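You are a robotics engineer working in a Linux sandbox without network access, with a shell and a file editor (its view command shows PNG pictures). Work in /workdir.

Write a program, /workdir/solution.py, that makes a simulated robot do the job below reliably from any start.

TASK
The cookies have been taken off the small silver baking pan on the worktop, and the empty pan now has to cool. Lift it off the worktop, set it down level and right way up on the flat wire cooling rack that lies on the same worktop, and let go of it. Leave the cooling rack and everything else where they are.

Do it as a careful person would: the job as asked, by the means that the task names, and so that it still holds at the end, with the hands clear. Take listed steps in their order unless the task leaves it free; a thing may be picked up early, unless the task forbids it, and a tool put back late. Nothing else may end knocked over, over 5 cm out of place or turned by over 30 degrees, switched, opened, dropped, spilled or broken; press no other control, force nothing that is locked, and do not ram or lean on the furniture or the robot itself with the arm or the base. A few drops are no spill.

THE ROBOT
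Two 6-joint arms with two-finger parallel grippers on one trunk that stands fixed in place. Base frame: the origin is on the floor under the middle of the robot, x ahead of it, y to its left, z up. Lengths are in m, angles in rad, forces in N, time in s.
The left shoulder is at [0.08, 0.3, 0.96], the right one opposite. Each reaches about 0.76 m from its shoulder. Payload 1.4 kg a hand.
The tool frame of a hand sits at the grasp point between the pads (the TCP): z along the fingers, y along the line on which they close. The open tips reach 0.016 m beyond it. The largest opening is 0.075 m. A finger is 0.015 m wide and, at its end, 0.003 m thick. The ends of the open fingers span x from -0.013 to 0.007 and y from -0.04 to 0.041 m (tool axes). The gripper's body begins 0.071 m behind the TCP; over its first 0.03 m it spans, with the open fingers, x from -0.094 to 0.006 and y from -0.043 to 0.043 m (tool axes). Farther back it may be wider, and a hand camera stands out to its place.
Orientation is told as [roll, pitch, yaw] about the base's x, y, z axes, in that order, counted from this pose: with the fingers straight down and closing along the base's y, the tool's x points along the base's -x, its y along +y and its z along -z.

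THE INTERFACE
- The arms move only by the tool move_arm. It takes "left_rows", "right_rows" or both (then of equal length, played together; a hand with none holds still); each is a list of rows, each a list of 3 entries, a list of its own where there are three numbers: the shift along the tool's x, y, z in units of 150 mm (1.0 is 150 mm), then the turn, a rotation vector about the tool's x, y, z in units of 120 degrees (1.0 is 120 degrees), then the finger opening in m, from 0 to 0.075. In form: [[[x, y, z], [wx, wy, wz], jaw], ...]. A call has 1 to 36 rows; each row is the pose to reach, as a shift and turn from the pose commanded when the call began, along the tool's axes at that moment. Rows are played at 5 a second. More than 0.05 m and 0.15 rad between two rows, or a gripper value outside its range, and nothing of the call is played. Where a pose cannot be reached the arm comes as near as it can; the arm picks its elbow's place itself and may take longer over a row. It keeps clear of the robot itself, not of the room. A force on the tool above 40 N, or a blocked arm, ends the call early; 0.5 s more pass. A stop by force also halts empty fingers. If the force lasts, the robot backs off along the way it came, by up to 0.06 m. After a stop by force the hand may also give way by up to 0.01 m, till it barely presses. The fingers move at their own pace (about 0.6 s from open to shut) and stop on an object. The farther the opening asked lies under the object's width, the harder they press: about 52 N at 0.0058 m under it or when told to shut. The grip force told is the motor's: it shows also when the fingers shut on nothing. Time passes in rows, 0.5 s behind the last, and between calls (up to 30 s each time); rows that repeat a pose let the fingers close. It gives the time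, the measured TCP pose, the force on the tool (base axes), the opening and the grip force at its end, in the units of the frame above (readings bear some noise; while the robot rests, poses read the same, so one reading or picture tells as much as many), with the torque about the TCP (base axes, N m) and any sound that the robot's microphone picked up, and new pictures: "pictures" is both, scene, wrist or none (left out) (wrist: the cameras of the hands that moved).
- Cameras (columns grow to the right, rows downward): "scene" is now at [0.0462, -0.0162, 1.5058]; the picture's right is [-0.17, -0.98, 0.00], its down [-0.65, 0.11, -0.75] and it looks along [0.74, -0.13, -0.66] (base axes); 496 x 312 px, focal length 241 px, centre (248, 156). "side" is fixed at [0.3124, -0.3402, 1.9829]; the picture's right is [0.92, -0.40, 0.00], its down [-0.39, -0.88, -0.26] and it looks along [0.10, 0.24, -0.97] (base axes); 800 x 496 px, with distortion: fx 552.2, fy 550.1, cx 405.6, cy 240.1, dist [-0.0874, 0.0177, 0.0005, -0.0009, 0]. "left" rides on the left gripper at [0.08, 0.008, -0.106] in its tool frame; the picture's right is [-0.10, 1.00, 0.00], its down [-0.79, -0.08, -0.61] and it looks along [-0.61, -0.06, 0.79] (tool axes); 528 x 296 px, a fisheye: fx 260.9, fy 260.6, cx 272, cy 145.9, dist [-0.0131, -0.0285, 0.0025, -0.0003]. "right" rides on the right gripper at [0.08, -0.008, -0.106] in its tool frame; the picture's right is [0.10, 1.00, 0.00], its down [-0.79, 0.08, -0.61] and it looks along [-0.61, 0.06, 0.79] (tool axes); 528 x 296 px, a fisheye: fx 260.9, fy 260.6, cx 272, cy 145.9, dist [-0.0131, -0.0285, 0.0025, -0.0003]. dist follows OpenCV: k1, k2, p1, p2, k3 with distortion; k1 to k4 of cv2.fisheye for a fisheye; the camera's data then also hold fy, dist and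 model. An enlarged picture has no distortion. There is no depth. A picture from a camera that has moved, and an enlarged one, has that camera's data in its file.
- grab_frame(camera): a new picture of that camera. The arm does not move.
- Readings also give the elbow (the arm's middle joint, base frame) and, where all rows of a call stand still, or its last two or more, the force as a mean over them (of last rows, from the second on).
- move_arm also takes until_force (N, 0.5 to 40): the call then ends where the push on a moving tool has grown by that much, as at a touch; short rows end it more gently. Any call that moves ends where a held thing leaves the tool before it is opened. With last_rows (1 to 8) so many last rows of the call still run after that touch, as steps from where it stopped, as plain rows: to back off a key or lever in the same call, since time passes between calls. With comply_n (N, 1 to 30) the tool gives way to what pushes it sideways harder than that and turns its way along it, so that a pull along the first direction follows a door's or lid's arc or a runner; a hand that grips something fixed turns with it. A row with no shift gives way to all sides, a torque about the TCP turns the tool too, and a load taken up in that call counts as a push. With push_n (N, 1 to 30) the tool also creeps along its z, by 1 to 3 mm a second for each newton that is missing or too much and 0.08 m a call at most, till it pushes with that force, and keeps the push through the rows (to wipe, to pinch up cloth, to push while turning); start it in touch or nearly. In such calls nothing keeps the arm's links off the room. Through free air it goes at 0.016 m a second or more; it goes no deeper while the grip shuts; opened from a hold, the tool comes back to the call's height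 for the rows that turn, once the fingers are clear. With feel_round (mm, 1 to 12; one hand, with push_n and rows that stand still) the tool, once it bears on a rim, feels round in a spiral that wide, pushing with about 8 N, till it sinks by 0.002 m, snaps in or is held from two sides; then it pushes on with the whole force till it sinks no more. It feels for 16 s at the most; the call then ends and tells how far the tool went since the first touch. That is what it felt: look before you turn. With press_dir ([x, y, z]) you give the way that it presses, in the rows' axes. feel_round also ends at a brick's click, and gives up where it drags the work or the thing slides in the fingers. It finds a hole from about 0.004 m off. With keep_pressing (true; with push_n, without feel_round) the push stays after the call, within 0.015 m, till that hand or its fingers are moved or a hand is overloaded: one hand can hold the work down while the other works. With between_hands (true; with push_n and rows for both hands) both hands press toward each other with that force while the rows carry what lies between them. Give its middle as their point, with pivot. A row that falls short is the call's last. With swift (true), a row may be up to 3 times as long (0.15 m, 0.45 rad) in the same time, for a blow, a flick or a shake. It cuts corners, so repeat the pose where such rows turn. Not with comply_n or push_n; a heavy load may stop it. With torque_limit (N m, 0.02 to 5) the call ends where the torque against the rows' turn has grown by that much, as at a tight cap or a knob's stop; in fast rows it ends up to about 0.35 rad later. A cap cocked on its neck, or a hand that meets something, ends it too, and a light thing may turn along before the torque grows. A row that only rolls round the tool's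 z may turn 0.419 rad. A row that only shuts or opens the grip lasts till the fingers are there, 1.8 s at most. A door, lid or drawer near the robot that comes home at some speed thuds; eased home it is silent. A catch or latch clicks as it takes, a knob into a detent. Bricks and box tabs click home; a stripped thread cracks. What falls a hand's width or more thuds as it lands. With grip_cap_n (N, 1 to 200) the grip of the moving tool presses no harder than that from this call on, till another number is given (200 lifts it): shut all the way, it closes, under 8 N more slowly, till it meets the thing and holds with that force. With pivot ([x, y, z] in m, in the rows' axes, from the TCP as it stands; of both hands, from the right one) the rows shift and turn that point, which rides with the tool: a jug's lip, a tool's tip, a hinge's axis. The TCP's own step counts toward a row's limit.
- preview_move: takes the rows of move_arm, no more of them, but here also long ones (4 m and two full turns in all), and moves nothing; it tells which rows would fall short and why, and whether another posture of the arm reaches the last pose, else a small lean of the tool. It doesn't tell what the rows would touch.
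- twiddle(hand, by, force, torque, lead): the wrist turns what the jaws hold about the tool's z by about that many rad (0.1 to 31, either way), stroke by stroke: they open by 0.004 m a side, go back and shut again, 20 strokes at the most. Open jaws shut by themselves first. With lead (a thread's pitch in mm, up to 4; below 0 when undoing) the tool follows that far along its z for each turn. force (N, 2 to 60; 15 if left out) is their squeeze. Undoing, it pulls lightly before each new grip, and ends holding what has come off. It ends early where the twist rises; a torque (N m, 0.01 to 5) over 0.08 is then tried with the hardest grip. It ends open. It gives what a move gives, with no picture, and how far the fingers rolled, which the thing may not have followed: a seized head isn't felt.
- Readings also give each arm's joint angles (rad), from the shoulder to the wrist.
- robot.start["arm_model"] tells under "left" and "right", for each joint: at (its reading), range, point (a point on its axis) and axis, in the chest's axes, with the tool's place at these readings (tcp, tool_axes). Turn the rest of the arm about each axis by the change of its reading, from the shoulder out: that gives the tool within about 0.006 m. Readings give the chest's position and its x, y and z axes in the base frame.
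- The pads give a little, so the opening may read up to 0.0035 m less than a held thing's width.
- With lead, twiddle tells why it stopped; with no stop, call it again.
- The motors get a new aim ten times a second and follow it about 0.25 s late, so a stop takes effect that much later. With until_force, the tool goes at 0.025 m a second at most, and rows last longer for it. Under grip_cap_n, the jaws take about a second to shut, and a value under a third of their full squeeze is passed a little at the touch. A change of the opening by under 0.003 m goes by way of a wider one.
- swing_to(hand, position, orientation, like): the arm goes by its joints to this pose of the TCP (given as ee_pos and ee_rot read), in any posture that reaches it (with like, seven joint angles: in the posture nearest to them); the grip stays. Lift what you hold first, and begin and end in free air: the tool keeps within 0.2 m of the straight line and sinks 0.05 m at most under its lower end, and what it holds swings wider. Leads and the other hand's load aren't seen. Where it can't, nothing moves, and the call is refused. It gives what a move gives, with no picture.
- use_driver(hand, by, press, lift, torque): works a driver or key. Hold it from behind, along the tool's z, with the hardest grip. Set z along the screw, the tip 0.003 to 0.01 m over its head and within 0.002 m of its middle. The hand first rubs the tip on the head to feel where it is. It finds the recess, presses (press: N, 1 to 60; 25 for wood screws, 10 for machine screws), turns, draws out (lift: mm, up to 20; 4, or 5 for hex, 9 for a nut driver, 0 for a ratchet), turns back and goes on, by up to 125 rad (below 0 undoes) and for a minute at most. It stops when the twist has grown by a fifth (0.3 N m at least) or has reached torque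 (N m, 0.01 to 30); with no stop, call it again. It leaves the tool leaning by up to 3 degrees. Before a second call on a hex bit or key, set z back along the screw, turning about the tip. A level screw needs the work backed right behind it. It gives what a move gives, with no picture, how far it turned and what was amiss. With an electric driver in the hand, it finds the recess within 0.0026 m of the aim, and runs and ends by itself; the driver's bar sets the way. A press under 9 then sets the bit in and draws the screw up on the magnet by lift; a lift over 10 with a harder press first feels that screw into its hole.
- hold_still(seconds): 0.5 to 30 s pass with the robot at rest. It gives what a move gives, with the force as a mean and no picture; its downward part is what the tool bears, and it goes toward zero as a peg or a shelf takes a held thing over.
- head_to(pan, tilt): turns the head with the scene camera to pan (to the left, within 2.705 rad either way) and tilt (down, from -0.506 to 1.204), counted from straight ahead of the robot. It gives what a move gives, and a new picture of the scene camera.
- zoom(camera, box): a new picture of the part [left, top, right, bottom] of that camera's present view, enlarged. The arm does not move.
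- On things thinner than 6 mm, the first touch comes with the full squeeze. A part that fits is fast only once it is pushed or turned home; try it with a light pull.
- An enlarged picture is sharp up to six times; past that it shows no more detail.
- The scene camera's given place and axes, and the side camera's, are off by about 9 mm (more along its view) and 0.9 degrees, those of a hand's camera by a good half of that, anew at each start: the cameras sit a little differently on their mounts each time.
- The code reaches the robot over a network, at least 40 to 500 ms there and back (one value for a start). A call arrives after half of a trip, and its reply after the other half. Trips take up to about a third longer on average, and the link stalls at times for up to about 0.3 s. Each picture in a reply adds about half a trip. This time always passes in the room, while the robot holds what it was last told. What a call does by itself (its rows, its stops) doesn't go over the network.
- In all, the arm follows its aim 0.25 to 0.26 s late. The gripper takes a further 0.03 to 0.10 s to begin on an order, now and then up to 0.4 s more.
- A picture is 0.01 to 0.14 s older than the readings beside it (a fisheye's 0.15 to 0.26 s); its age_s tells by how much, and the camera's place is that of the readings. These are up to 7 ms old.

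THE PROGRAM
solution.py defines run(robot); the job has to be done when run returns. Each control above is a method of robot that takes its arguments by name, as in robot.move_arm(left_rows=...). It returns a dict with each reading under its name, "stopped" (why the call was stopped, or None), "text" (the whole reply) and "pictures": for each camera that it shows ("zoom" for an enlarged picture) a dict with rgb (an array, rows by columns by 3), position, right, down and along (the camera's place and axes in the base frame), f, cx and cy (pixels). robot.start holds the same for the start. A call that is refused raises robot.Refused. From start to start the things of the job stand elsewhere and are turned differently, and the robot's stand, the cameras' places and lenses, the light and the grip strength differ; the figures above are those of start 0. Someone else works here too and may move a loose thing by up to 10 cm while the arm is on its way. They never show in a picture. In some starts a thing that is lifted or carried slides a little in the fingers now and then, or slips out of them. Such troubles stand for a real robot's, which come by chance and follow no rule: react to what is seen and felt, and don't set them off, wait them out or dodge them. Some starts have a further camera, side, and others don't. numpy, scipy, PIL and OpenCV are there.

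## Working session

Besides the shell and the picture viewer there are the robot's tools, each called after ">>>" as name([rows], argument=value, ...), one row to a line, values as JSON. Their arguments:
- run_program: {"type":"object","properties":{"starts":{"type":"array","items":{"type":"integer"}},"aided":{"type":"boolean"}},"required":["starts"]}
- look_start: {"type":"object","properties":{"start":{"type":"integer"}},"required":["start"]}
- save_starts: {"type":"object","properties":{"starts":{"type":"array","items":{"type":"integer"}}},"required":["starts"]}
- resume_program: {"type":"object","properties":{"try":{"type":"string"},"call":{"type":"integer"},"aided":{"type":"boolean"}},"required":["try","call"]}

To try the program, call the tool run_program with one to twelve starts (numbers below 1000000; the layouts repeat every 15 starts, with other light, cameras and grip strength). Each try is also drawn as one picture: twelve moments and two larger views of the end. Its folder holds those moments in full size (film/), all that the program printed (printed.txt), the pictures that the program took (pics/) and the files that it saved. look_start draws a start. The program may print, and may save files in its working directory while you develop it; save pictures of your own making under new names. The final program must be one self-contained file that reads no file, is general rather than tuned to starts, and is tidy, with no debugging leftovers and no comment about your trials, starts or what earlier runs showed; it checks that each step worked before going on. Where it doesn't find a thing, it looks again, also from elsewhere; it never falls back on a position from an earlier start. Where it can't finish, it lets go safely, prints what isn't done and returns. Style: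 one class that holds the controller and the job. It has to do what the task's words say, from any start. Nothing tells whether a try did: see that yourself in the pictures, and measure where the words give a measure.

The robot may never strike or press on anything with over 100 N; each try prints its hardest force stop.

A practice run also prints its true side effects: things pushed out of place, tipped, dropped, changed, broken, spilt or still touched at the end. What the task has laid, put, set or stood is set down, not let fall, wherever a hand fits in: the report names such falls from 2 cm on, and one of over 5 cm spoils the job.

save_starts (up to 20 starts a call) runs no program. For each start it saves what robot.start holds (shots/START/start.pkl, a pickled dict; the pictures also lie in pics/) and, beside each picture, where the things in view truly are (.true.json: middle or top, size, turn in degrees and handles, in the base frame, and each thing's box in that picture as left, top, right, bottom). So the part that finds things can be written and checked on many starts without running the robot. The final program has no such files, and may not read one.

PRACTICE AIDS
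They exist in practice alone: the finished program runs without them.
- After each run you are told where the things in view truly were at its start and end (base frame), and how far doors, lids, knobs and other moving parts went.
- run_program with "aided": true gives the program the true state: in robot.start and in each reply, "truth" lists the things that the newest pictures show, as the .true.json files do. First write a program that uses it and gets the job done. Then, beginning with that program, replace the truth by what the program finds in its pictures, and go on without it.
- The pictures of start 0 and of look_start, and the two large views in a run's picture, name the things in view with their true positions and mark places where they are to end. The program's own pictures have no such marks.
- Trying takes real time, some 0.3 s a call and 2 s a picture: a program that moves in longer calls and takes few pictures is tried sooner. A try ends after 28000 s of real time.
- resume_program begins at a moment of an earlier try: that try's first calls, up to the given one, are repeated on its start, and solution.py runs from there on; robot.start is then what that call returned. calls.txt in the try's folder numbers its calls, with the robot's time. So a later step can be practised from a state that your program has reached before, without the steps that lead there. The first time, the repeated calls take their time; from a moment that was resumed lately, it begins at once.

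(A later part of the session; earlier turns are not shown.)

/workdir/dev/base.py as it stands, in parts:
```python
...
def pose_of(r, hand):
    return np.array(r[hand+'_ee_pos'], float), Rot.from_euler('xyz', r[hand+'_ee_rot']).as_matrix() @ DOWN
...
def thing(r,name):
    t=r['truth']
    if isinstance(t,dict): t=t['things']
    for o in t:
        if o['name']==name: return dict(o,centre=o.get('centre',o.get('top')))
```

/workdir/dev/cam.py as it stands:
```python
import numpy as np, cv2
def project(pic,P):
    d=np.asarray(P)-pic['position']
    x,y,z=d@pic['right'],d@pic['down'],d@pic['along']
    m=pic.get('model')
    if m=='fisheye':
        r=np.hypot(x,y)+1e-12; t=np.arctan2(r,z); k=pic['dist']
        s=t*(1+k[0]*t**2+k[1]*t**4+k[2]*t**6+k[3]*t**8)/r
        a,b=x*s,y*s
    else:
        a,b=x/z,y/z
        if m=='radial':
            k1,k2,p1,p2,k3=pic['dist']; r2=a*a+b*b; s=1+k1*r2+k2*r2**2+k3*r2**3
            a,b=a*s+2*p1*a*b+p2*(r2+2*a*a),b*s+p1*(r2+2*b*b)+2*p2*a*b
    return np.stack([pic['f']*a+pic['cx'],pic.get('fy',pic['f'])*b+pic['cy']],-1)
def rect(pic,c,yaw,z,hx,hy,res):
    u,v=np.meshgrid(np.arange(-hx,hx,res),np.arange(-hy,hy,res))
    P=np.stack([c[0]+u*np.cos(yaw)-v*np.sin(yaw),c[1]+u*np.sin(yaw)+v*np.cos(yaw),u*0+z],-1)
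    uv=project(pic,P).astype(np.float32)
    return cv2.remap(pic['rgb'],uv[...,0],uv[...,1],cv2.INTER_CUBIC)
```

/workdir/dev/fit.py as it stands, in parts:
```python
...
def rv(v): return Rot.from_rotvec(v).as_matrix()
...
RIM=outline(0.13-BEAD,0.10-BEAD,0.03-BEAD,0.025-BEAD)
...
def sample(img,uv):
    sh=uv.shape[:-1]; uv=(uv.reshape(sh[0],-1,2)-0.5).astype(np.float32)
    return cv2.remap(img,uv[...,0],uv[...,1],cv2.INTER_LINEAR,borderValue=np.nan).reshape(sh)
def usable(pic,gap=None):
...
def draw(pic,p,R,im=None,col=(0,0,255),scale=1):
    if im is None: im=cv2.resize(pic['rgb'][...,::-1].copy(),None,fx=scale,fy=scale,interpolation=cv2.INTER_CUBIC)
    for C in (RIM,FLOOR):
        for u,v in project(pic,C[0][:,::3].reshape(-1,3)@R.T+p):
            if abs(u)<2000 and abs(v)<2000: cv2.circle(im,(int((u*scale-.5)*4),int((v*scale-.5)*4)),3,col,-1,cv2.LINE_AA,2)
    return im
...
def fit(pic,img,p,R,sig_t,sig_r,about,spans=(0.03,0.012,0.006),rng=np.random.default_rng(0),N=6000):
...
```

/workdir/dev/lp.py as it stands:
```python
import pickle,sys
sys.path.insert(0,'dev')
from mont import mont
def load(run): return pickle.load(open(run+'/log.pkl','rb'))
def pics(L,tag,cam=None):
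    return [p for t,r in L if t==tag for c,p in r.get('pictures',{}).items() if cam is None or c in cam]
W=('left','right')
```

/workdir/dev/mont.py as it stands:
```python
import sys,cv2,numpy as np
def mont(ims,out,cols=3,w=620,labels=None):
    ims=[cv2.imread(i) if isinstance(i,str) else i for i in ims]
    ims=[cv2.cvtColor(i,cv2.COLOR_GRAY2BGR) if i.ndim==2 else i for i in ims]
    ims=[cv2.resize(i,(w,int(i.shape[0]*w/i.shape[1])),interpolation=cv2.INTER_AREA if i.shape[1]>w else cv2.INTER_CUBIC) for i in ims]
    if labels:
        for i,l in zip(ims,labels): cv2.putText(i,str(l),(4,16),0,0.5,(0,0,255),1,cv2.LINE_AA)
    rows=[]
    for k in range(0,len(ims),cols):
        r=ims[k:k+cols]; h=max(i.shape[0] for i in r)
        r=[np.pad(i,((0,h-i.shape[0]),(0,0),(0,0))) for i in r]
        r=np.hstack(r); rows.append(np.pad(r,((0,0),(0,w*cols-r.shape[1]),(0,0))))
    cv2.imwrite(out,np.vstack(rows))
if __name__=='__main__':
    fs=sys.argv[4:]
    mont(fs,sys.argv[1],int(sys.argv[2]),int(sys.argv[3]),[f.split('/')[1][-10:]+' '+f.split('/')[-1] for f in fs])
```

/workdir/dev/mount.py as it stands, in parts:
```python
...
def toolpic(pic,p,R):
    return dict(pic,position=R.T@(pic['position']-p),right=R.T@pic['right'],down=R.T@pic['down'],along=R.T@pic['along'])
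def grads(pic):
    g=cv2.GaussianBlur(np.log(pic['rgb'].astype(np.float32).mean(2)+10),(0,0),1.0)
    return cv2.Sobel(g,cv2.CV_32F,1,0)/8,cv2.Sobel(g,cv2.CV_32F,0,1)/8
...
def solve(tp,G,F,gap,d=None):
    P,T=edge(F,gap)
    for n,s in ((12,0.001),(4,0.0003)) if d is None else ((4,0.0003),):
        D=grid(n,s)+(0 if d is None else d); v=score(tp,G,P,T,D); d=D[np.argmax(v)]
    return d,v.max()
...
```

View /workdir/pics/m0.png

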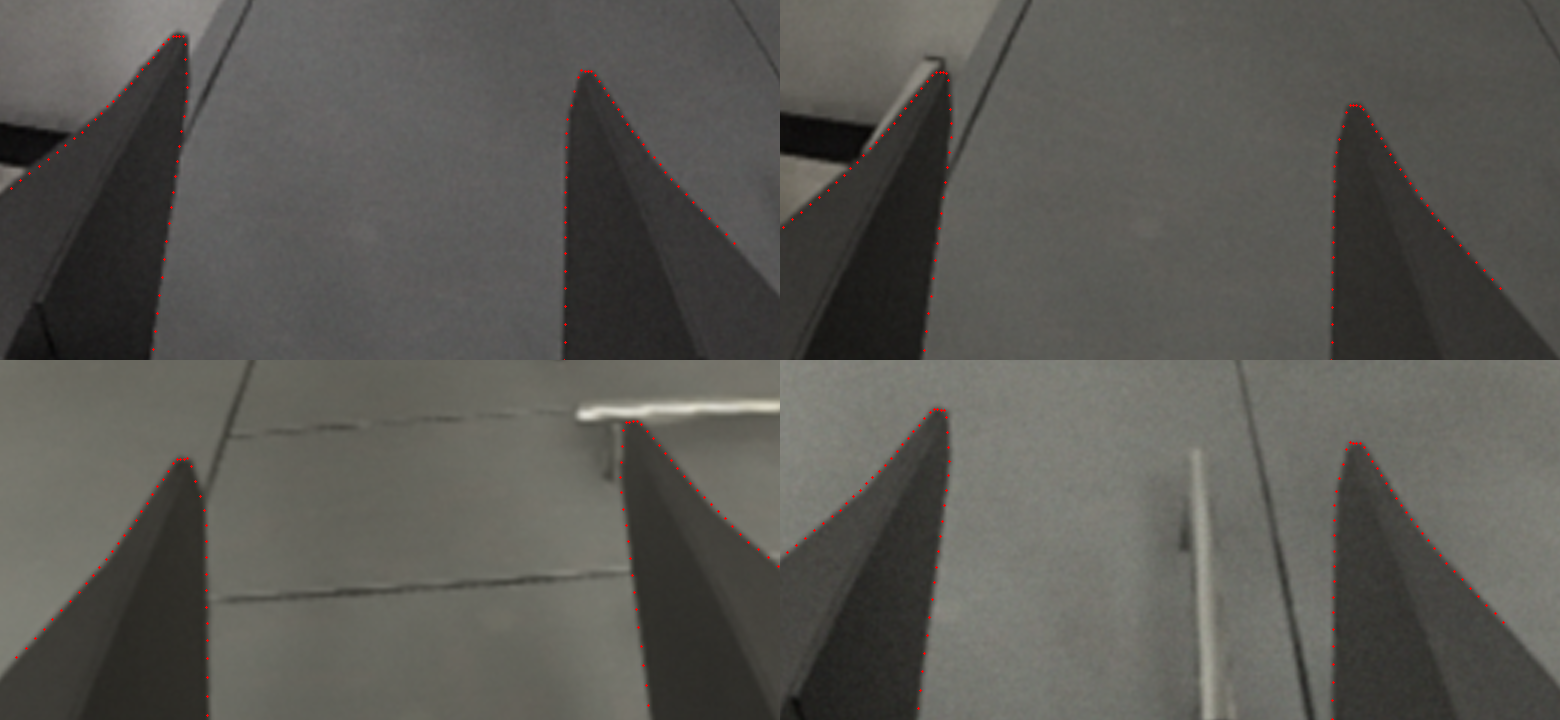

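```bash
cd /workdir
cat > dev/hand.py <<'EOF'
from mount import *
F=np.array([[0.0048, 0.0173, -0.0324], [0.0048, 0.0106, -0.0174], [0.0048, 0.0064, -0.0024], [0.0063, 0.0025, 0.0136], [0.0063, 0, 0.0136], [-0.0066, 0.0, 0.0136], [-0.0222, 0.0004, -0.0044], [-0.0372, 0.0005, -0.0274]])
def mount_of(start,h):
    return solve(toolpic(start['pictures'][h],*pose_of(start,h)),grads(start['pictures'][h]),F,start[h+'_finger_gap'])[0]
def wrist(r,h,d):
    pic=r['pictures'][h]; p,R=pose_of(r,h); pic=dict(pic,position=pic['position']+R@d)
    g=pic['rgb'].astype(np.float32).mean(2); img=np.log(g+20); H,W=g.shape
    bad=np.zeros((H,W),np.uint8); gap=r[h+'_finger_gap']
    K=np.vstack([[[0.005,0.031,-0.058],[0.005,0.027,-0.05]],F,[[-0.07,0,-0.07]]])
    for side in (1,-1):
        uv=project(pic,((K+[0,gap/2,0])*[1,side,1])@R.T+p); uv=np.vstack([uv,[uv[-1,0],H],[uv[0,0],H]])
        cv2.fillPoly(bad,[np.rint(uv-.5).astype(np.int32)],1)
    yy,xx=np.mgrid[:H,:W]
    bad[(yy>project(pic,R@[0.005,0,-0.06]+p)[1])&(abs(xx-W/2)<150)|(np.hypot(xx-pic['cx'],yy-pic['cy'])>262)]=1
    img[cv2.dilate(bad,np.ones((7,7),np.uint8))>0]=np.nan
    return pic,img
EOF
cat > dev/t2.py <<'EOF'
import sys; sys.path.insert(0,'dev')
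from lp import *; from hand import *; from base import *
import warnings; warnings.simplefilter('ignore')
np.set_printoptions(precision=1,suppress=True,linewidth=200)
ims=[];lab=[]
for s in (5,8,9,14):
    L=load(f'runs/008_start{s}'); pl=[r for t,r in L if t=='plan'][0]; h=pl['hand']; pan=None
    d=mount_of(L[0][1],h); print('mount',d*1e3,pl['cc']); inhand=None; k=pl['cc'][0]
    n=np.array([np.cos(k*np.pi/2),np.sin(k*np.pi/2),0]); tt=np.cross(U,n)
    for t,r in L:
        if 'truth' in r: pan=thing(r,'small baking pan') or pan
        if t in ('view','v4','v5','ease','shut','lift','carry'):
            pic,img=wrist(r,h,d); tp,tR=pose_of(r,h)
            if t in('lift','carry'):
                p,R=tp+tR@inhand[0],tR@inhand[1]; best=None
                for a in (0,8,16):
                    D=rv(R@tt*np.radians(-a)); b=p+R@pl['bead']
                    res=fit(pic,img,b+D@(p-b),D@R,0.004,0.07,tp)
                    if best is None or res[3]['total']>best[3]['total']: best=res
                p2,R2,x,q=best
            else:
                p=np.r_[pan['centre'][:2],0.91]; R=rv(U*np.radians(pan['yaw']))
                p2,R2,x,q=fit(pic,img,p,R,0.01,0.06,tp)
            inhand=tR.T@(p2-tp),tR.T@R2
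            y=R2.T@tR[:,1]; y*=np.sign(y@n); al=np.degrees(np.arctan2(-y[2],y@n))
            tip=R2.T@(tp+tR@[0,0,0.0136]-p2)-pl['bead']; dd=-(n*np.sin(np.radians(al))+U*np.cos(np.radians(al)))
            up=R2[:,2]
            print(s,'%-5s'%t,x[:3]*1000,np.degrees(x[3:]),'q %.2f %.2f'%(q['rim'],q['floor']),'| alpha %.1f depth %.1f lat %.1f along %.1f| read-frame tilt %.1f  true %s'%(al,tip@dd*1e3,tip@y*1e3,tip@tt*1e3,np.degrees(np.arccos(up[2])),pan['tilt']))
            if t in('ease','carry'):
                im=draw(pic,p2,R2); im[np.isnan(img)]//=2; ims.append(im); lab.append(f'{s} {t}')
mont(ims,'pics/m0.png',4,480,lab)
EOF
python3 dev/t2.py
```

```text
mount [-2.3  0.7 -3.1] (1, 1, -20)
5 view  [-0.6  2.4  5.9] [ 2.5 -2.2 -1.7] q 0.54 0.28 | alpha 28.2 depth -75.7 lat 4.0 along 1.0| read-frame tilt 3.4  true 0
5 v4    [ 3.5 -1.3  6.8] [ 2.9 -1.5 -1.4] q 0.54 0.33 | alpha 28.2 depth -17.8 lat 8.0 along -5.4| read-frame tilt 3.3  true 0
5 v5    [4.7 0.1 6.9] [ 2.6 -1.4 -1.3] q 0.54 0.34 | alpha 29.2 depth 4.2 lat 5.2 along -4.6| read-frame tilt 3.0  true 0
5 ease  [-0.8  0.9  7.4] [ 2.3 -1.8 -2.2] q 0.53 0.33 | alpha 28.8 depth 16.7 lat 0.7 along -4.2| read-frame tilt 2.9  true 0
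5 shut  [ 3.5 -1.1  8.4] [ 2.5 -1.2 -1.5] q 0.51 0.32 | alpha 29.8 depth 14.8 lat 5.1 along -4.7| read-frame tilt 2.8  true 0
5 lift  [-0.2  0.1 -0.5] [ 0.4  0.5 -0. ] q 0.53 0.31 | alpha 30.3 depth 14.4 lat 4.7 along -4.5| read-frame tilt 3.1  true 1
5 lift  [-2.7  0.7 -1. ] [0.2 6.2 0.8] q 0.51 0.31 | alpha 36.5 depth 14.4 lat 2.0 along -3.8| read-frame tilt 6.7  true 9
5 lift  [-0.1  0.4  1.1] [ 0.2 -1.5 -0.4] q 0.50 0.29 | alpha 43.0 depth 15.4 lat 2.5 along -3.4| read-frame tilt 10.6  true 12
5 lift  [-0.9  1.   1.5] [-0.4  0.2 -0.1] q 0.52 0.29 | alpha 43.2 depth 17.1 lat 2.5 along -2.5| read-frame tilt 10.1  true 12
5 lift  [-0.3 -1.7 -0. ] [-0.1  0.1 -0.1] q 0.49 0.30 | alpha 43.3 depth 17.3 lat 2.3 along -4.2| read-frame tilt 9.8  true 11
5 carry [ 0.7 -0.6  1.9] [ 0.2 -7.2 -1.5] q 0.55 0.27 | alpha 44.1 depth 18.7 lat 3.4 along -4.8| read-frame tilt 8.6  true 9
mount [-6.  -1.3  8.7] (1, -1, -20)
8 view  [-2.2 -5.2  5.9] [-2.3 -1.2 -2.3] q 0.63 0.29 | alpha 28.5 depth -77.0 lat 3.7 along -5.3| read-frame tilt 2.6  true 0
8 v4    [ 4.3 -1.8  3. ] [-2.9 -1.3 -1.1] q 0.62 0.29 | alpha 28.1 depth -20.8 lat 7.8 along 2.8| read-frame tilt 3.2  true 0
8 v5    [ 3.2 -3.6  5.4] [-1.8 -0.9 -0.8] q 0.60 0.31 | alpha 28.8 depth 4.3 lat 6.1 along 0.8| read-frame tilt 2.0  true 0
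8 ease  [ 2.7 -4.5  2. ] [-2.2 -2.4 -0.9] q 0.47 0.30 | alpha 27.8 depth 10.1 lat 1.0 along 0.1| read-frame tilt 3.2  true 0
8 shut  [3.9 1.6 7.9] [-1.7 -0.7 -1.6] q 0.55 0.29 | alpha 29.8 depth 15.6 lat 2.7 along 6.9| read-frame tilt 1.8  true 0
8 lift  [-0.8  0.1  2.6] [ 0.6  0.5 -0.5] q 0.58 0.29 | alpha 30.4 depth 18.3 lat 3.4 along 6.8| read-frame tilt 0.7  true 0
8 lift  [ 0.8 -0.   2. ] [-1.  -6.7  0.8] q 0.58 0.29 | alpha 31.7 depth 19.9 lat 4.4 along 7.1| read-frame tilt 3.0  true 4
8 lift  [-1.3  0.9 -2.6] [1.2 4.4 0.1] q 0.55 0.33 | alpha 52.2 depth 18.1 lat 2.3 along 7.9| read-frame tilt 17.7  true 18
8 lift  [ 1.1  1.1 -0.9] [-0.5  0.7  0.9] q 0.58 0.32 | alpha 52.8 depth 16.9 lat 2.6 along 9.1| read-frame tilt 18.3  true 18
8 lift  [ 1.6 -1.2 -0.8] [-0.3 -4.3 -0. ] q 0.56 0.27 | alpha 64.5 depth 15.4 lat 3.4 along 8.2| read-frame tilt 31.0  true 31
8 carry [ 0.8 -1.   0.6] [-0.  -7.8  1.7] q 0.64 0.26 | alpha 64.7 depth 15.8 lat 4.0 along 7.4| read-frame tilt 29.4  true 30
mount [ 1.4  0.6 -0.1] (3, 1, -30)
9 view  [-0.1 -1.8  4.1] [ 0.3 -2.  -0.8] q 0.52 0.27 | alpha 28.3 depth -78.9 lat 1.6 along -5.5| read-frame tilt 2.0  true 0
9 v4    [-0.7 -4.2  6.4] [-3.7 -1.3 -3.2] q 0.51 0.32 | alpha 28.5 depth -18.8 lat 4.4 along -11.8| read-frame tilt 3.9  true 0
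9 v5    [ 2.3 -0.6  1.1] [-2.3 -0.8 -1.5] q 0.53 0.33 | alpha 29.6 depth -5.0 lat -1.4 along -6.7| read-frame tilt 2.4  true 0
9 ease  [2.8 1.1 2.3] [-2.1 -0.7 -1.1] q 0.52 0.35 | alpha 29.8 depth 15.9 lat -1.7 along -4.9| read-frame tilt 2.2  true 0
9 shut  [2.5 2.5 2.3] [-2.2 -0.8 -2.1] q 0.56 0.33 | alpha 29.4 depth 13.5 lat 4.0 along -3.6| read-frame tilt 2.3  true 0
9 lift  [ 0.6  0.4 -0.1] [ 0.1  0.3 -0.1] q 0.57 0.33 | alpha 29.7 depth 13.1 lat 4.5 along -3.1| read-frame tilt 2.2  true 1
9 lift  [-1.8  0.9  0.7] [-0.6 -7.3 -0.7] q 0.41 0.33 | alpha 38.4 depth 15.2 lat 3.0 along -2.6| read-frame tilt 7.7  true 9
9 lift  [-0.2  0.6  1. ] [-0.7 -4.2 -0.3] q 0.50 0.29 | alpha 42.2 depth 16.3 lat 3.1 along -2.1| read-frame tilt 9.8  true 10
9 lift  [-0.9 -0.6  2.8] [-1.1 -7.4  0.5] q 0.50 0.30 | alpha 42.8 depth 19.4 lat 3.2 along -3.0| read-frame tilt 9.5  true 9
9 lift  [ 0.  -1.1  0.3] [0.1 0.2 0.1] q 0.50 0.31 | alpha 43.0 depth 19.5 lat 3.5 along -4.0| read-frame tilt 9.7  true 9
9 carry [-0.9  1.6  1.6] [8.6 2.1 4.6] q 0.52 0.24 | alpha 44.8 depth 22.3 lat 4.0 along -0.3| read-frame tilt 9.5  true 10
mount [-8.   8.7  2.3] (0, -1, 0)
14 view  [ 1.1 -5.1  6.4] [-0.6 -1.  -1.8] q 0.64 0.39 | alpha 28.9 depth -74.4 lat 9.2 along -8.3| read-frame tilt 1.2  true 0
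14 v4    [  2.  -10.7   4.6] [-0.1 -0.8 -0.9] q 0.63 0.36 | alpha 29.7 depth -21.2 lat 8.3 along -7.3| read-frame tilt 0.8  true 0
14 v5    [-5.4 -6.1  5.7] [-0.1 -1.3 -0.2] q 0.53 0.38 | alpha 27.9 depth 9.9 lat 6.0 along -9.7| read-frame tilt 1.3  true 0
14 ease  [-1.1 -5.6  7.1] [-0.2 -1.  -1. ] q 0.59 0.35 | alpha 28.7 depth 16.3 lat 5.8 along -5.5| read-frame tilt 1.0  true 0
14 shut  [-1.6 -7.8  6. ] [-0.3 -1.2 -0.6] q 0.61 0.35 | alpha 29.3 depth 15.9 lat 0.5 along -8.9| read-frame tilt 1.2  true 0
14 lift  [-1.  -0.6  0.2] [0.2 0.3 0.3] q 0.59 0.36 | alpha 29.7 depth 16.3 lat 0.2 along -9.9| read-frame tilt 0.6  true 1
14 lift  [-0.1 -0.7 -0.2] [0.5 1.1 0.2] q 0.61 0.37 | alpha 30.9 depth 16.0 lat 0.5 along -10.5| read-frame tilt 3.1  true 5
14 lift  [ 1.3 -0.4  0.6] [-3.8 -4.5  0. ] q 0.62 0.38 | alpha 41.0 depth 15.8 lat 1.8 along -10.4| read-frame tilt 9.3  true 12
14 lift  [0.3 1.  0.3] [-2.5 -4.8 -0.1] q 0.64 0.38 | alpha 43.6 depth 16.4 lat 1.5 along -9.4| read-frame tilt 11.6  true 13
14 lift  [0.3 0.8 1.3] [-2. -4. -0.] q 0.64 0.36 | alpha 47.2 depth 17.6 lat 1.8 along -8.6| read-frame tilt 14.4  true 15
14 carry [-0.9  0.4 -1.5] [-0.1 -0.2 -0.6] q 0.58 0.33 | alpha 47.0 depth 16.8 lat 0.2 along -8.2| read-frame tilt 15.5  true 17
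```

View /workdir/pics/m0.png

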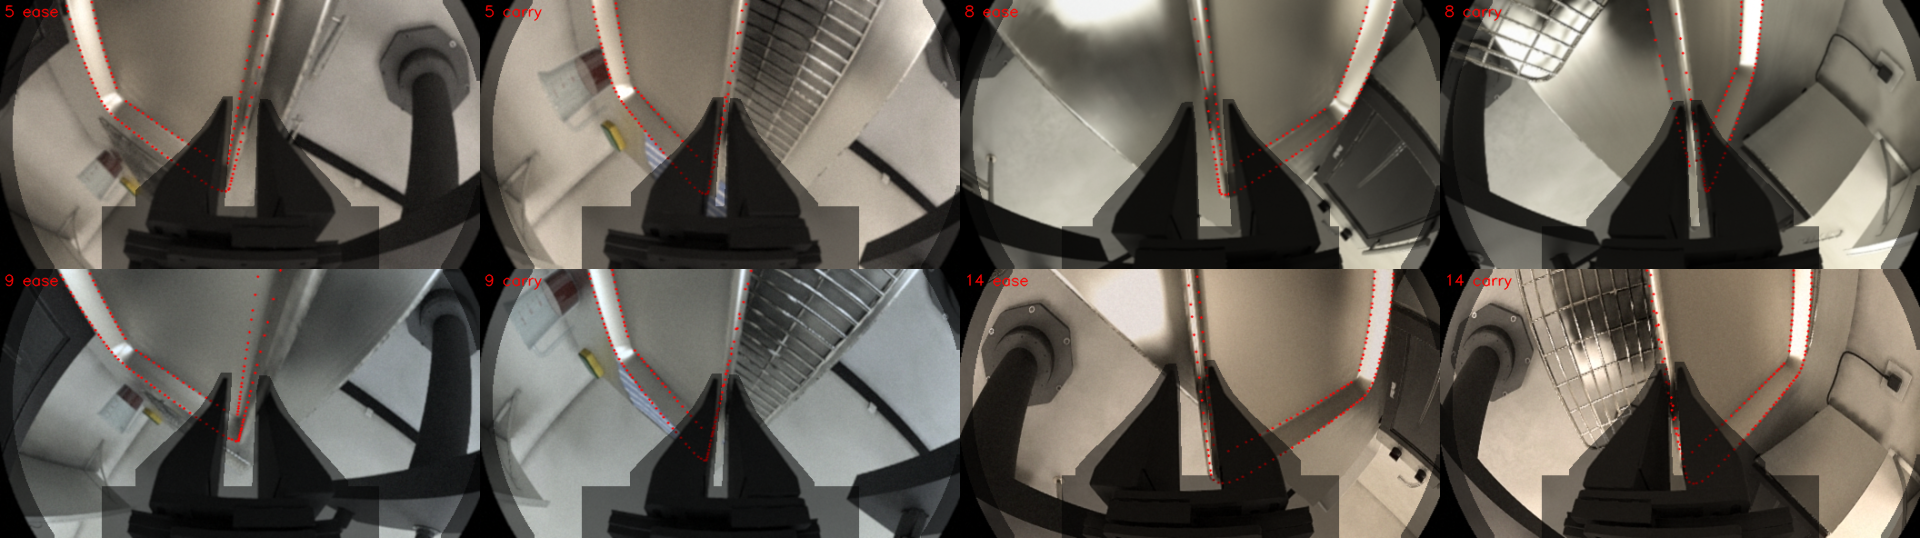

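```bash
cd /workdir
cat > dev/det.py <<'EOF'
from fit import *
RES=0.002
def top(pic,img,z,mid,half):
    n=int(half/RES); u,v=(np.indices((2*n,2*n))[::-1]-n+.5)*RES
    return sample(img,project(pic,np.stack([u+mid[0],v+mid[1],0*u+z],-1)))
def mean(a,w,h):
    k=(int(w/RES/2)*2+1,int(h/RES/2)*2+1); ok=np.isfinite(a)
    return cv2.blur(np.where(ok,a,0).astype(np.float32),k,borderType=cv2.BORDER_CONSTANT),cv2.blur(ok.astype(np.float32),k,borderType=cv2.BORDER_CONSTANT)
def avg(a,w,h,least=0.5):
    s,n=mean(a,w,h); return np.where(n>least,s/np.maximum(n,1e-6),np.nan).astype(np.float32)
def shift(a,dx,dy): return np.roll(a,(-round(dy/RES),-round(dx/RES)),(0,1))
def scan(pic,img,z,mid,half,rate,yaws):
    T=top(pic,img,z,mid,half); n=len(T); out=[]
    for yaw in yaws:
        M=cv2.getRotationMatrix2D(((n-1)/2,(n-1)/2),np.degrees(yaw),1)
        V=cv2.warpAffine(T,M,(n,n),borderValue=np.nan)
        S=np.nan_to_num(rate(V),nan=-1); j,i=np.unravel_index(np.argmax(S),S.shape)
        out.append((float(S[j,i]),np.r_[mid,z]+rv(U*yaw)@[(i-(n-1)/2)*RES,(j-(n-1)/2)*RES,0],yaw))
    return sorted(out,key=lambda o:-o[0])
def lines(V,order):
    dx=cv2.blur(cv2.Sobel(V,cv2.CV_32F,order,0,ksize=1),(1,1)); dy=cv2.Sobel(V,cv2.CV_32F,0,order,ksize=1)
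    k=np.ones((9,1),np.float32)/9
    ex=np.abs(cv2.filter2D(dx,-1,k)); ey=np.abs(cv2.filter2D(dy,-1,k.T))
    return ex,ey
def rate_pan(V):
    ex,ey=lines(V,1); ex=ex/(ex+0.1); ey=ey/(ey+0.1)
    a,b=avg(ex,0.006,0.14),avg(ey,0.2,0.006)
    sides=np.stack([shift(a,0.128,0),shift(a,-0.128,0),shift(b,0,0.098),shift(b,0,-0.098)])
    return 0.5*sides.mean(0)+0.5*sides.min(0)-1.5*avg(np.maximum(ex,ey),0.19,0.13)
def rate_rack(V):
    ex,ey=lines(V,2); out=0
    ex=ex/(ex+0.04); ey=ey/(ey+0.04)
    e=0.7*avg(ex,0.0126,0.002,0.7)+0.3*avg(ey,0.002,0.0126,0.7)
    s,n=mean(e-0.3,0.40,0.26)
    return s
EOF
cat > dev/t3.py <<'EOF'
import sys,glob,time; sys.path.insert(0,'dev')
from lp import *; from det import *; from base import *
import warnings; warnings.simplefilter('ignore')
np.set_printoptions(precision=1,suppress=True,linewidth=200)
ims=[]
for run in ['runs/008_start5','runs/008_start8','runs/008_start9','runs/008_start14']:
    L=load(run); heads=[r for t,r in L if t=='head']
    for k in (0,1):
        pan=thing(heads[k],'small baking pan'); rack=thing(heads[k],'cooling rack')
        pic=pics(L,'tileR' if k==0 else 'tileL')[k]; img=usable(pic); t0=time.time()
        c=scan(pic,img,0.933+0.018*k,[0.6,-0.25 if k==0 else 0.2],0.42,rate_pan,np.radians(np.arange(0,180,3)))
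        other=[o for o in c if np.linalg.norm(o[1]-c[0][1])>0.05][0]
        print(run[-7:],k,'pan %.2f (other %.2f)'%(c[0][0],other[0]),(c[0][1]-pan['centre'])[:2]*1e3,(np.degrees(c[0][2])-pan['yaw']+90)%180-90,'%.1fs'%(time.time()-t0),end=' ')
        p,R,x,q=fit(pic,img,c[0][1]-U*0.023,rv(U*c[0][2]),0.01,[0.02,0.02,0.04],c[0][1],spans=(0.012,0.006))
        print('fit',(p+U*0.0125-pan['centre'])*1e3,np.degrees(x[3:]),'%.2f %.2f'%(q['rim'],q['floor']),pan['tilt'],end=' | ')
        pic=pics(L,'tileL')[k]; img=usable(pic)
        if k: cv2.fillPoly(img,[np.rint(project(pic,(RIM[0].reshape(-1,3)*[1.05,1.07,1])@R.T+p)).astype(np.int32)],np.nan)
        c=scan(pic,img,0.927,[0.6,0.2],0.42,rate_rack,np.radians(np.arange(0,180,2)))
        print('rack %.2f'%c[0][0],(c[0][1]-rack['centre'])[:2]*1e3,(np.degrees(c[0][2])-rack['yaw']+90)%180-90)
        T=top(pic,img,0.927,[0.6,0.2],0.3); n=len(T); V=cv2.warpAffine(T,cv2.getRotationMatrix2D(((n-1)/2,(n-1)/2),np.degrees(c[0][2]),1),(n,n),borderValue=np.nan)
        ex,ey=lines(V,2); ex=ex/(ex+0.04); ey=ey/(ey+0.04)
        if k==0: ims+= [np.nan_to_num((V-4)*160).clip(0,255).astype(np.uint8),np.nan_to_num(avg(ex,0.0126,0.002,0.7)*255).astype(np.uint8),np.nan_to_num(ey*255).astype(np.uint8)]
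mont(ims,'pics/m0.png',6,300)
EOF
python3 dev/t3.py
```

```text
_start5 0 pan 0.19 (other 0.07) [-31.9  -7.5] 37.0 0.4s fit [-33.7  -7.5  -5.2] [ 1.   0.8 -2.7] 0.24 0.08 0 | rack 0.00 [-161.9  233.1] 64.0
_start5 1 pan -1.00 (other -1.00) [-429. -301.] 87.0 0.4s fit [nan nan nan] [nan nan nan] nan nan 0 | rack 0.00 [-193.4  250.7] 64.0
_start8 0 pan 0.16 (other 0.04) [-32.7   4.9] 26.0 0.4s fit [-40.8   3.9  -0.9] [-0.2 -1.2  0. ] 0.22 0.09 0 | rack 0.01 [-79.5  81.5] -34.0
_start8 1 pan -1.00 (other -1.00) [-399. -443.] -88.0 0.5s fit [nan nan nan] [nan nan nan] nan nan 5 | rack 0.02 [-11.4 155.7] -83.0
_start9 0 pan 0.16 (other 0.04) [-38.    0.1] 29.0 0.4s fit [-48.3  -1.9   4.8] [ 0.6 -0.8 -0.3] 0.23 0.08 0 | rack 0.02 [-15.1 145.4] 52.0
_start9 1 pan -1.00 (other -1.00) [-387. -374.] 83.0 0.4s fit [nan nan nan] [nan nan nan] nan nan 0 | rack 0.00 [-193.4  217.1] 60.0
start14 0 pan 0.14 (other 0.03) [-34.4  21.2] -14.0 0.4s fit [-26.7   8.9   5.7] [0.  0.4 1.3] 0.27 0.13 0 | rack 0.03 [ 1.1 87.5] -36.0
start14 1 pan -1.00 (other -1.00) [-421. -400.] -1.0 0.5s fit [nan nan nan] [nan nan nan] nan nan 0 | rack 0.02 [-141.6   40.8] -22.0
```

View /workdir/pics/m0.png

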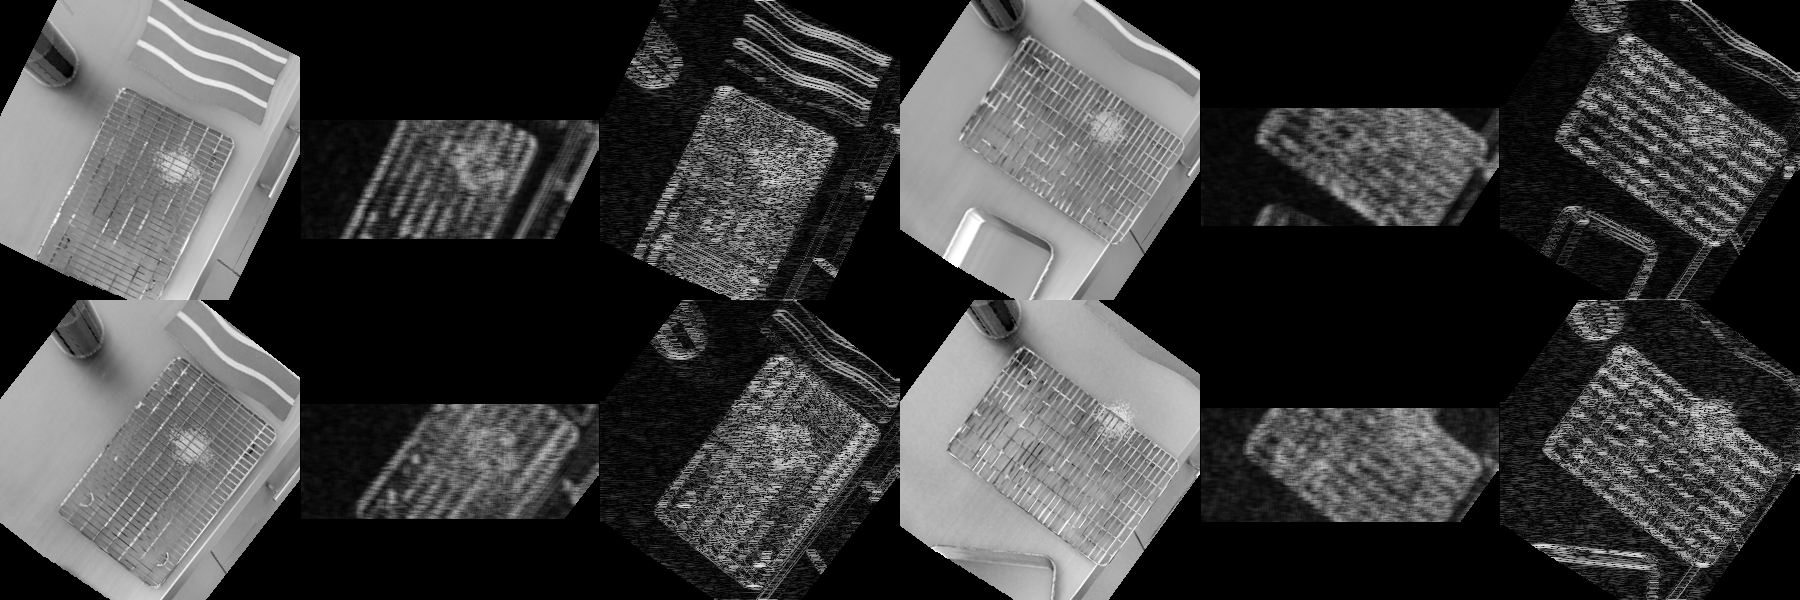

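```bash
cd /workdir && ls -la . dev && cat dev/base.py dev/cam.py dev/kin.py
```

```text
.:
total 44
drwxr-xr-x  7 agent agent  4096 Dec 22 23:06 .
drwxr-xr-x 22 root  root   4096 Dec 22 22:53 ..
drwxr-xr-x  2 agent agent  4096 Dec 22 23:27 dev
drwxr-xr-x  2 agent agent  4096 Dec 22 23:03 pics
drwxr-xr-x 12 agent agent  4096 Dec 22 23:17 runs
drwxr-xr-x 37 agent agent  4096 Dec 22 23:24 shots
-rw-r--r--  1 agent agent 11079 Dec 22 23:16 solution.py
drwxr-xr-x  3 agent agent  4096 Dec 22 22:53 start0

dev:
total 96
drwxr-xr-x 2 agent agent 4096 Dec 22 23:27 .
drwxr-xr-x 7 agent agent 4096 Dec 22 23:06 ..
-rw-r--r-- 1 agent agent  320 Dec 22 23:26 F.npy
-rw-r--r-- 1 agent agent 1764 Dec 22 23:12 base.py
-rw-r--r-- 1 agent agent  907 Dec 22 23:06 cam.py
-rw-r--r-- 1 agent agent 1815 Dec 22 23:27 det.py
-rw-r--r-- 1 agent agent 5413 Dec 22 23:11 exp1.py
-rw-r--r-- 1 agent agent 6723 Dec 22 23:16 exp2.py
-rw-r--r-- 1 agent agent 2287 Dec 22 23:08 feas.py
-rw-r--r-- 1 agent agent 2434 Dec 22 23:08 feas2.py
-rw-r--r-- 1 agent agent 5053 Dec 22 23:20 fit.py
-rw-r--r-- 1 agent agent  768 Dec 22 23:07 geo.py
-rw-r--r-- 1 agent agent 1110 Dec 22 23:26 hand.py
-rw-r--r-- 1 agent agent 1685 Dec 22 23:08 kin.py
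-rw-r--r-- 1 agent agent  276 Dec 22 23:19 lp.py
-rw-r--r-- 1 agent agent  908 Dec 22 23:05 mont.py
-rw-r--r-- 1 agent agent 3186 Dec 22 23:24 mount.py
-rw-r--r-- 1 agent agent  554 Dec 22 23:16 showlog.py
-rw-r--r-- 1 agent agent  963 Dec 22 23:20 t1.py
-rw-r--r-- 1 agent agent 1897 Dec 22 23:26 t2.py
-rw-r--r-- 1 agent agent 1943 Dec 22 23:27 t3.py
import numpy as np, cv2, pickle, time
from scipy.spatial.transform import Rotation as Rot
DOWN = np.diag([-1.0, 1.0, -1.0])
def rv(v): return Rot.from_rotvec(v).as_matrix()
def pose_of(r, hand):
    return np.array(r[hand+'_ee_pos'], float), Rot.from_euler('xyz', r[hand+'_ee_rot']).as_matrix() @ DOWN
class Dev:
    def __init__(s, robot):
        s.robot=robot; s.r=robot.start; s.log=[]
    def keep(s, tag, r):
        s.log.append((tag, r)); 
        if 'left_ee_pos' in r: s.r=r
        return r
    def show(s, tag, hand):
        r=s.r
        print(tag, r[hand+'_ee_pos'], r[hand+'_ee_rot'], 'F',r[hand+'_force'],'gap',r[hand+'_finger_gap'],'gf',r[hand+'_grip_force'], r['stopped'] or '')
    def move(s, hand, p, R, jaw, step=0.03, astep=0.12, tag='move', hold=0, **kw):
        p0,R0=pose_of(s.r,hand)
        d=R0.T@(np.array(p)-p0); w=Rot.from_matrix(R0.T@R).as_rotvec()
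        n=int(max(1,np.ceil(np.linalg.norm(d)/step),np.ceil(np.linalg.norm(w)/astep)))
        rows=[[(d*(i/n)/0.15).tolist(),(w*(i/n)/np.radians(120)).tolist(),jaw] for i in range(1,n+1)]
        rows+= [rows[-1]]*hold
        r=s.keep(tag,s.robot.move_arm(**{hand+'_rows':rows},**kw)); s.show(tag,hand); return r
    def rel(s, hand, dp, jaw, n=1, tag='rel', hold=0, **kw):
        p0,R0=pose_of(s.r,hand)
        d=R0.T@np.array(dp,float)
        rows=[[(d*(i/n)/0.15).tolist(),[0,0,0],jaw] for i in range(1,n+1)]
        rows+= [rows[-1]]*hold
        r=s.keep(tag,s.robot.move_arm(**{hand+'_rows':rows},**kw)); s.show(tag,hand); return r
    def save(s):
        pickle.dump(s.log,open('log.pkl','wb'))
def thing(r,name):
    t=r['truth']
    if isinstance(t,dict): t=t['things']
    for o in t:
        if o['name']==name: return dict(o,centre=o.get('centre',o.get('top')))
import numpy as np, cv2
def project(pic,P):
    d=np.asarray(P)-pic['position']
    x,y,z=d@pic['right'],d@pic['down'],d@pic['along']
    m=pic.get('model')
    if m=='fisheye':
        r=np.hypot(x,y)+1e-12; t=np.arctan2(r,z); k=pic['dist']
        s=t*(1+k[0]*t**2+k[1]*t**4+k[2]*t**6+k[3]*t**8)/r
        a,b=x*s,y*s
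    else:
        a,b=x/z,y/z
        if m=='radial':
            k1,k2,p1,p2,k3=pic['dist']; r2=a*a+b*b; s=1+k1*r2+k2*r2**2+k3*r2**3
            a,b=a*s+2*p1*a*b+p2*(r2+2*a*a),b*s+p1*(r2+2*b*b)+2*p2*a*b
    return np.stack([pic['f']*a+pic['cx'],pic.get('fy',pic['f'])*b+pic['cy']],-1)
def rect(pic,c,yaw,z,hx,hy,res):
    u,v=np.meshgrid(np.arange(-hx,hx,res),np.arange(-hy,hy,res))
    P=np.stack([c[0]+u*np.cos(yaw)-v*np.sin(yaw),c[1]+u*np.sin(yaw)+v*np.cos(yaw),u*0+z],-1)
    uv=project(pic,P).astype(np.float32)
    return cv2.remap(pic['rgb'],uv[...,0],uv[...,1],cv2.INTER_CUBIC)
import numpy as np
from scipy.spatial.transform import Rotation as Rot
def rv(v): return Rot.from_rotvec(v).as_matrix()
class Arm:
    def __init__(s,start,hand):
        m=start['arm_model'][hand]; used=[i for i,a in enumerate(m['axis']) if any(a)]
        s.used=used
        C=np.array(start['chest axes']).T; o=np.array(start['chest position'])
        s.at=np.array(m['at'])[used]; s.lim=np.array(m['range'])[used]
        s.pt=np.array(m['point'])[used]@C.T+o; ax=np.array(m['axis'])[used]@C.T; s.ax=ax/np.linalg.norm(ax,axis=1)[:,None]
        s.tcp=C@m['tcp']+o; s.R=Rot.from_matrix(C@np.array(m['tool_axes']).T).as_matrix()
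    def fk(s,q):
        n=len(q); R=np.tile(np.eye(3),(n,1,1)); t=np.zeros((n,3)); P=[];A=[]
        for i in range(6):
            P.append(R@s.pt[i]+t); A.append(R@s.ax[i])
            R=R@rv(np.outer(q[:,i]-s.at[i],s.ax[i])); t=P[-1]-R@s.pt[i]
        return R@s.tcp+t,R@s.R,np.stack(P,1),np.stack(A,1)
    def ik(s,p,R,q=None,it=25):
        if q is None:
            q=np.tile([0,0.5,1.4,0.6,1.57,0.],(len(p),1))
            az=np.arctan2(p[:,1]-s.pt[0,1],p[:,0]-s.pt[0,0]); q[:,0]=az*np.sign(s.ax[0,2])
        for _ in range(it):
            pp,RR,P,A=s.fk(q)
            e=np.concatenate([p-pp,0.2*Rot.from_matrix(R@RR.transpose(0,2,1)).as_rotvec()],1)
            J=np.concatenate([np.cross(A,pp[:,None]-P),0.2*A],2)
            dq=np.linalg.solve(J@J.transpose(0,2,1)+2e-4*np.eye(6),J@e[...,None])[...,0]
            dq*=np.minimum(1,0.5/(np.abs(dq).max(1,keepdims=True)+1e-9))
            q=np.clip(q+dq,s.lo,s.lim[:,1])
        return q,np.linalg.norm(e,axis=1)
    @property
    def lo(s):
        l=s.lim[:,0].copy(); l[2]=0.3; return l
```

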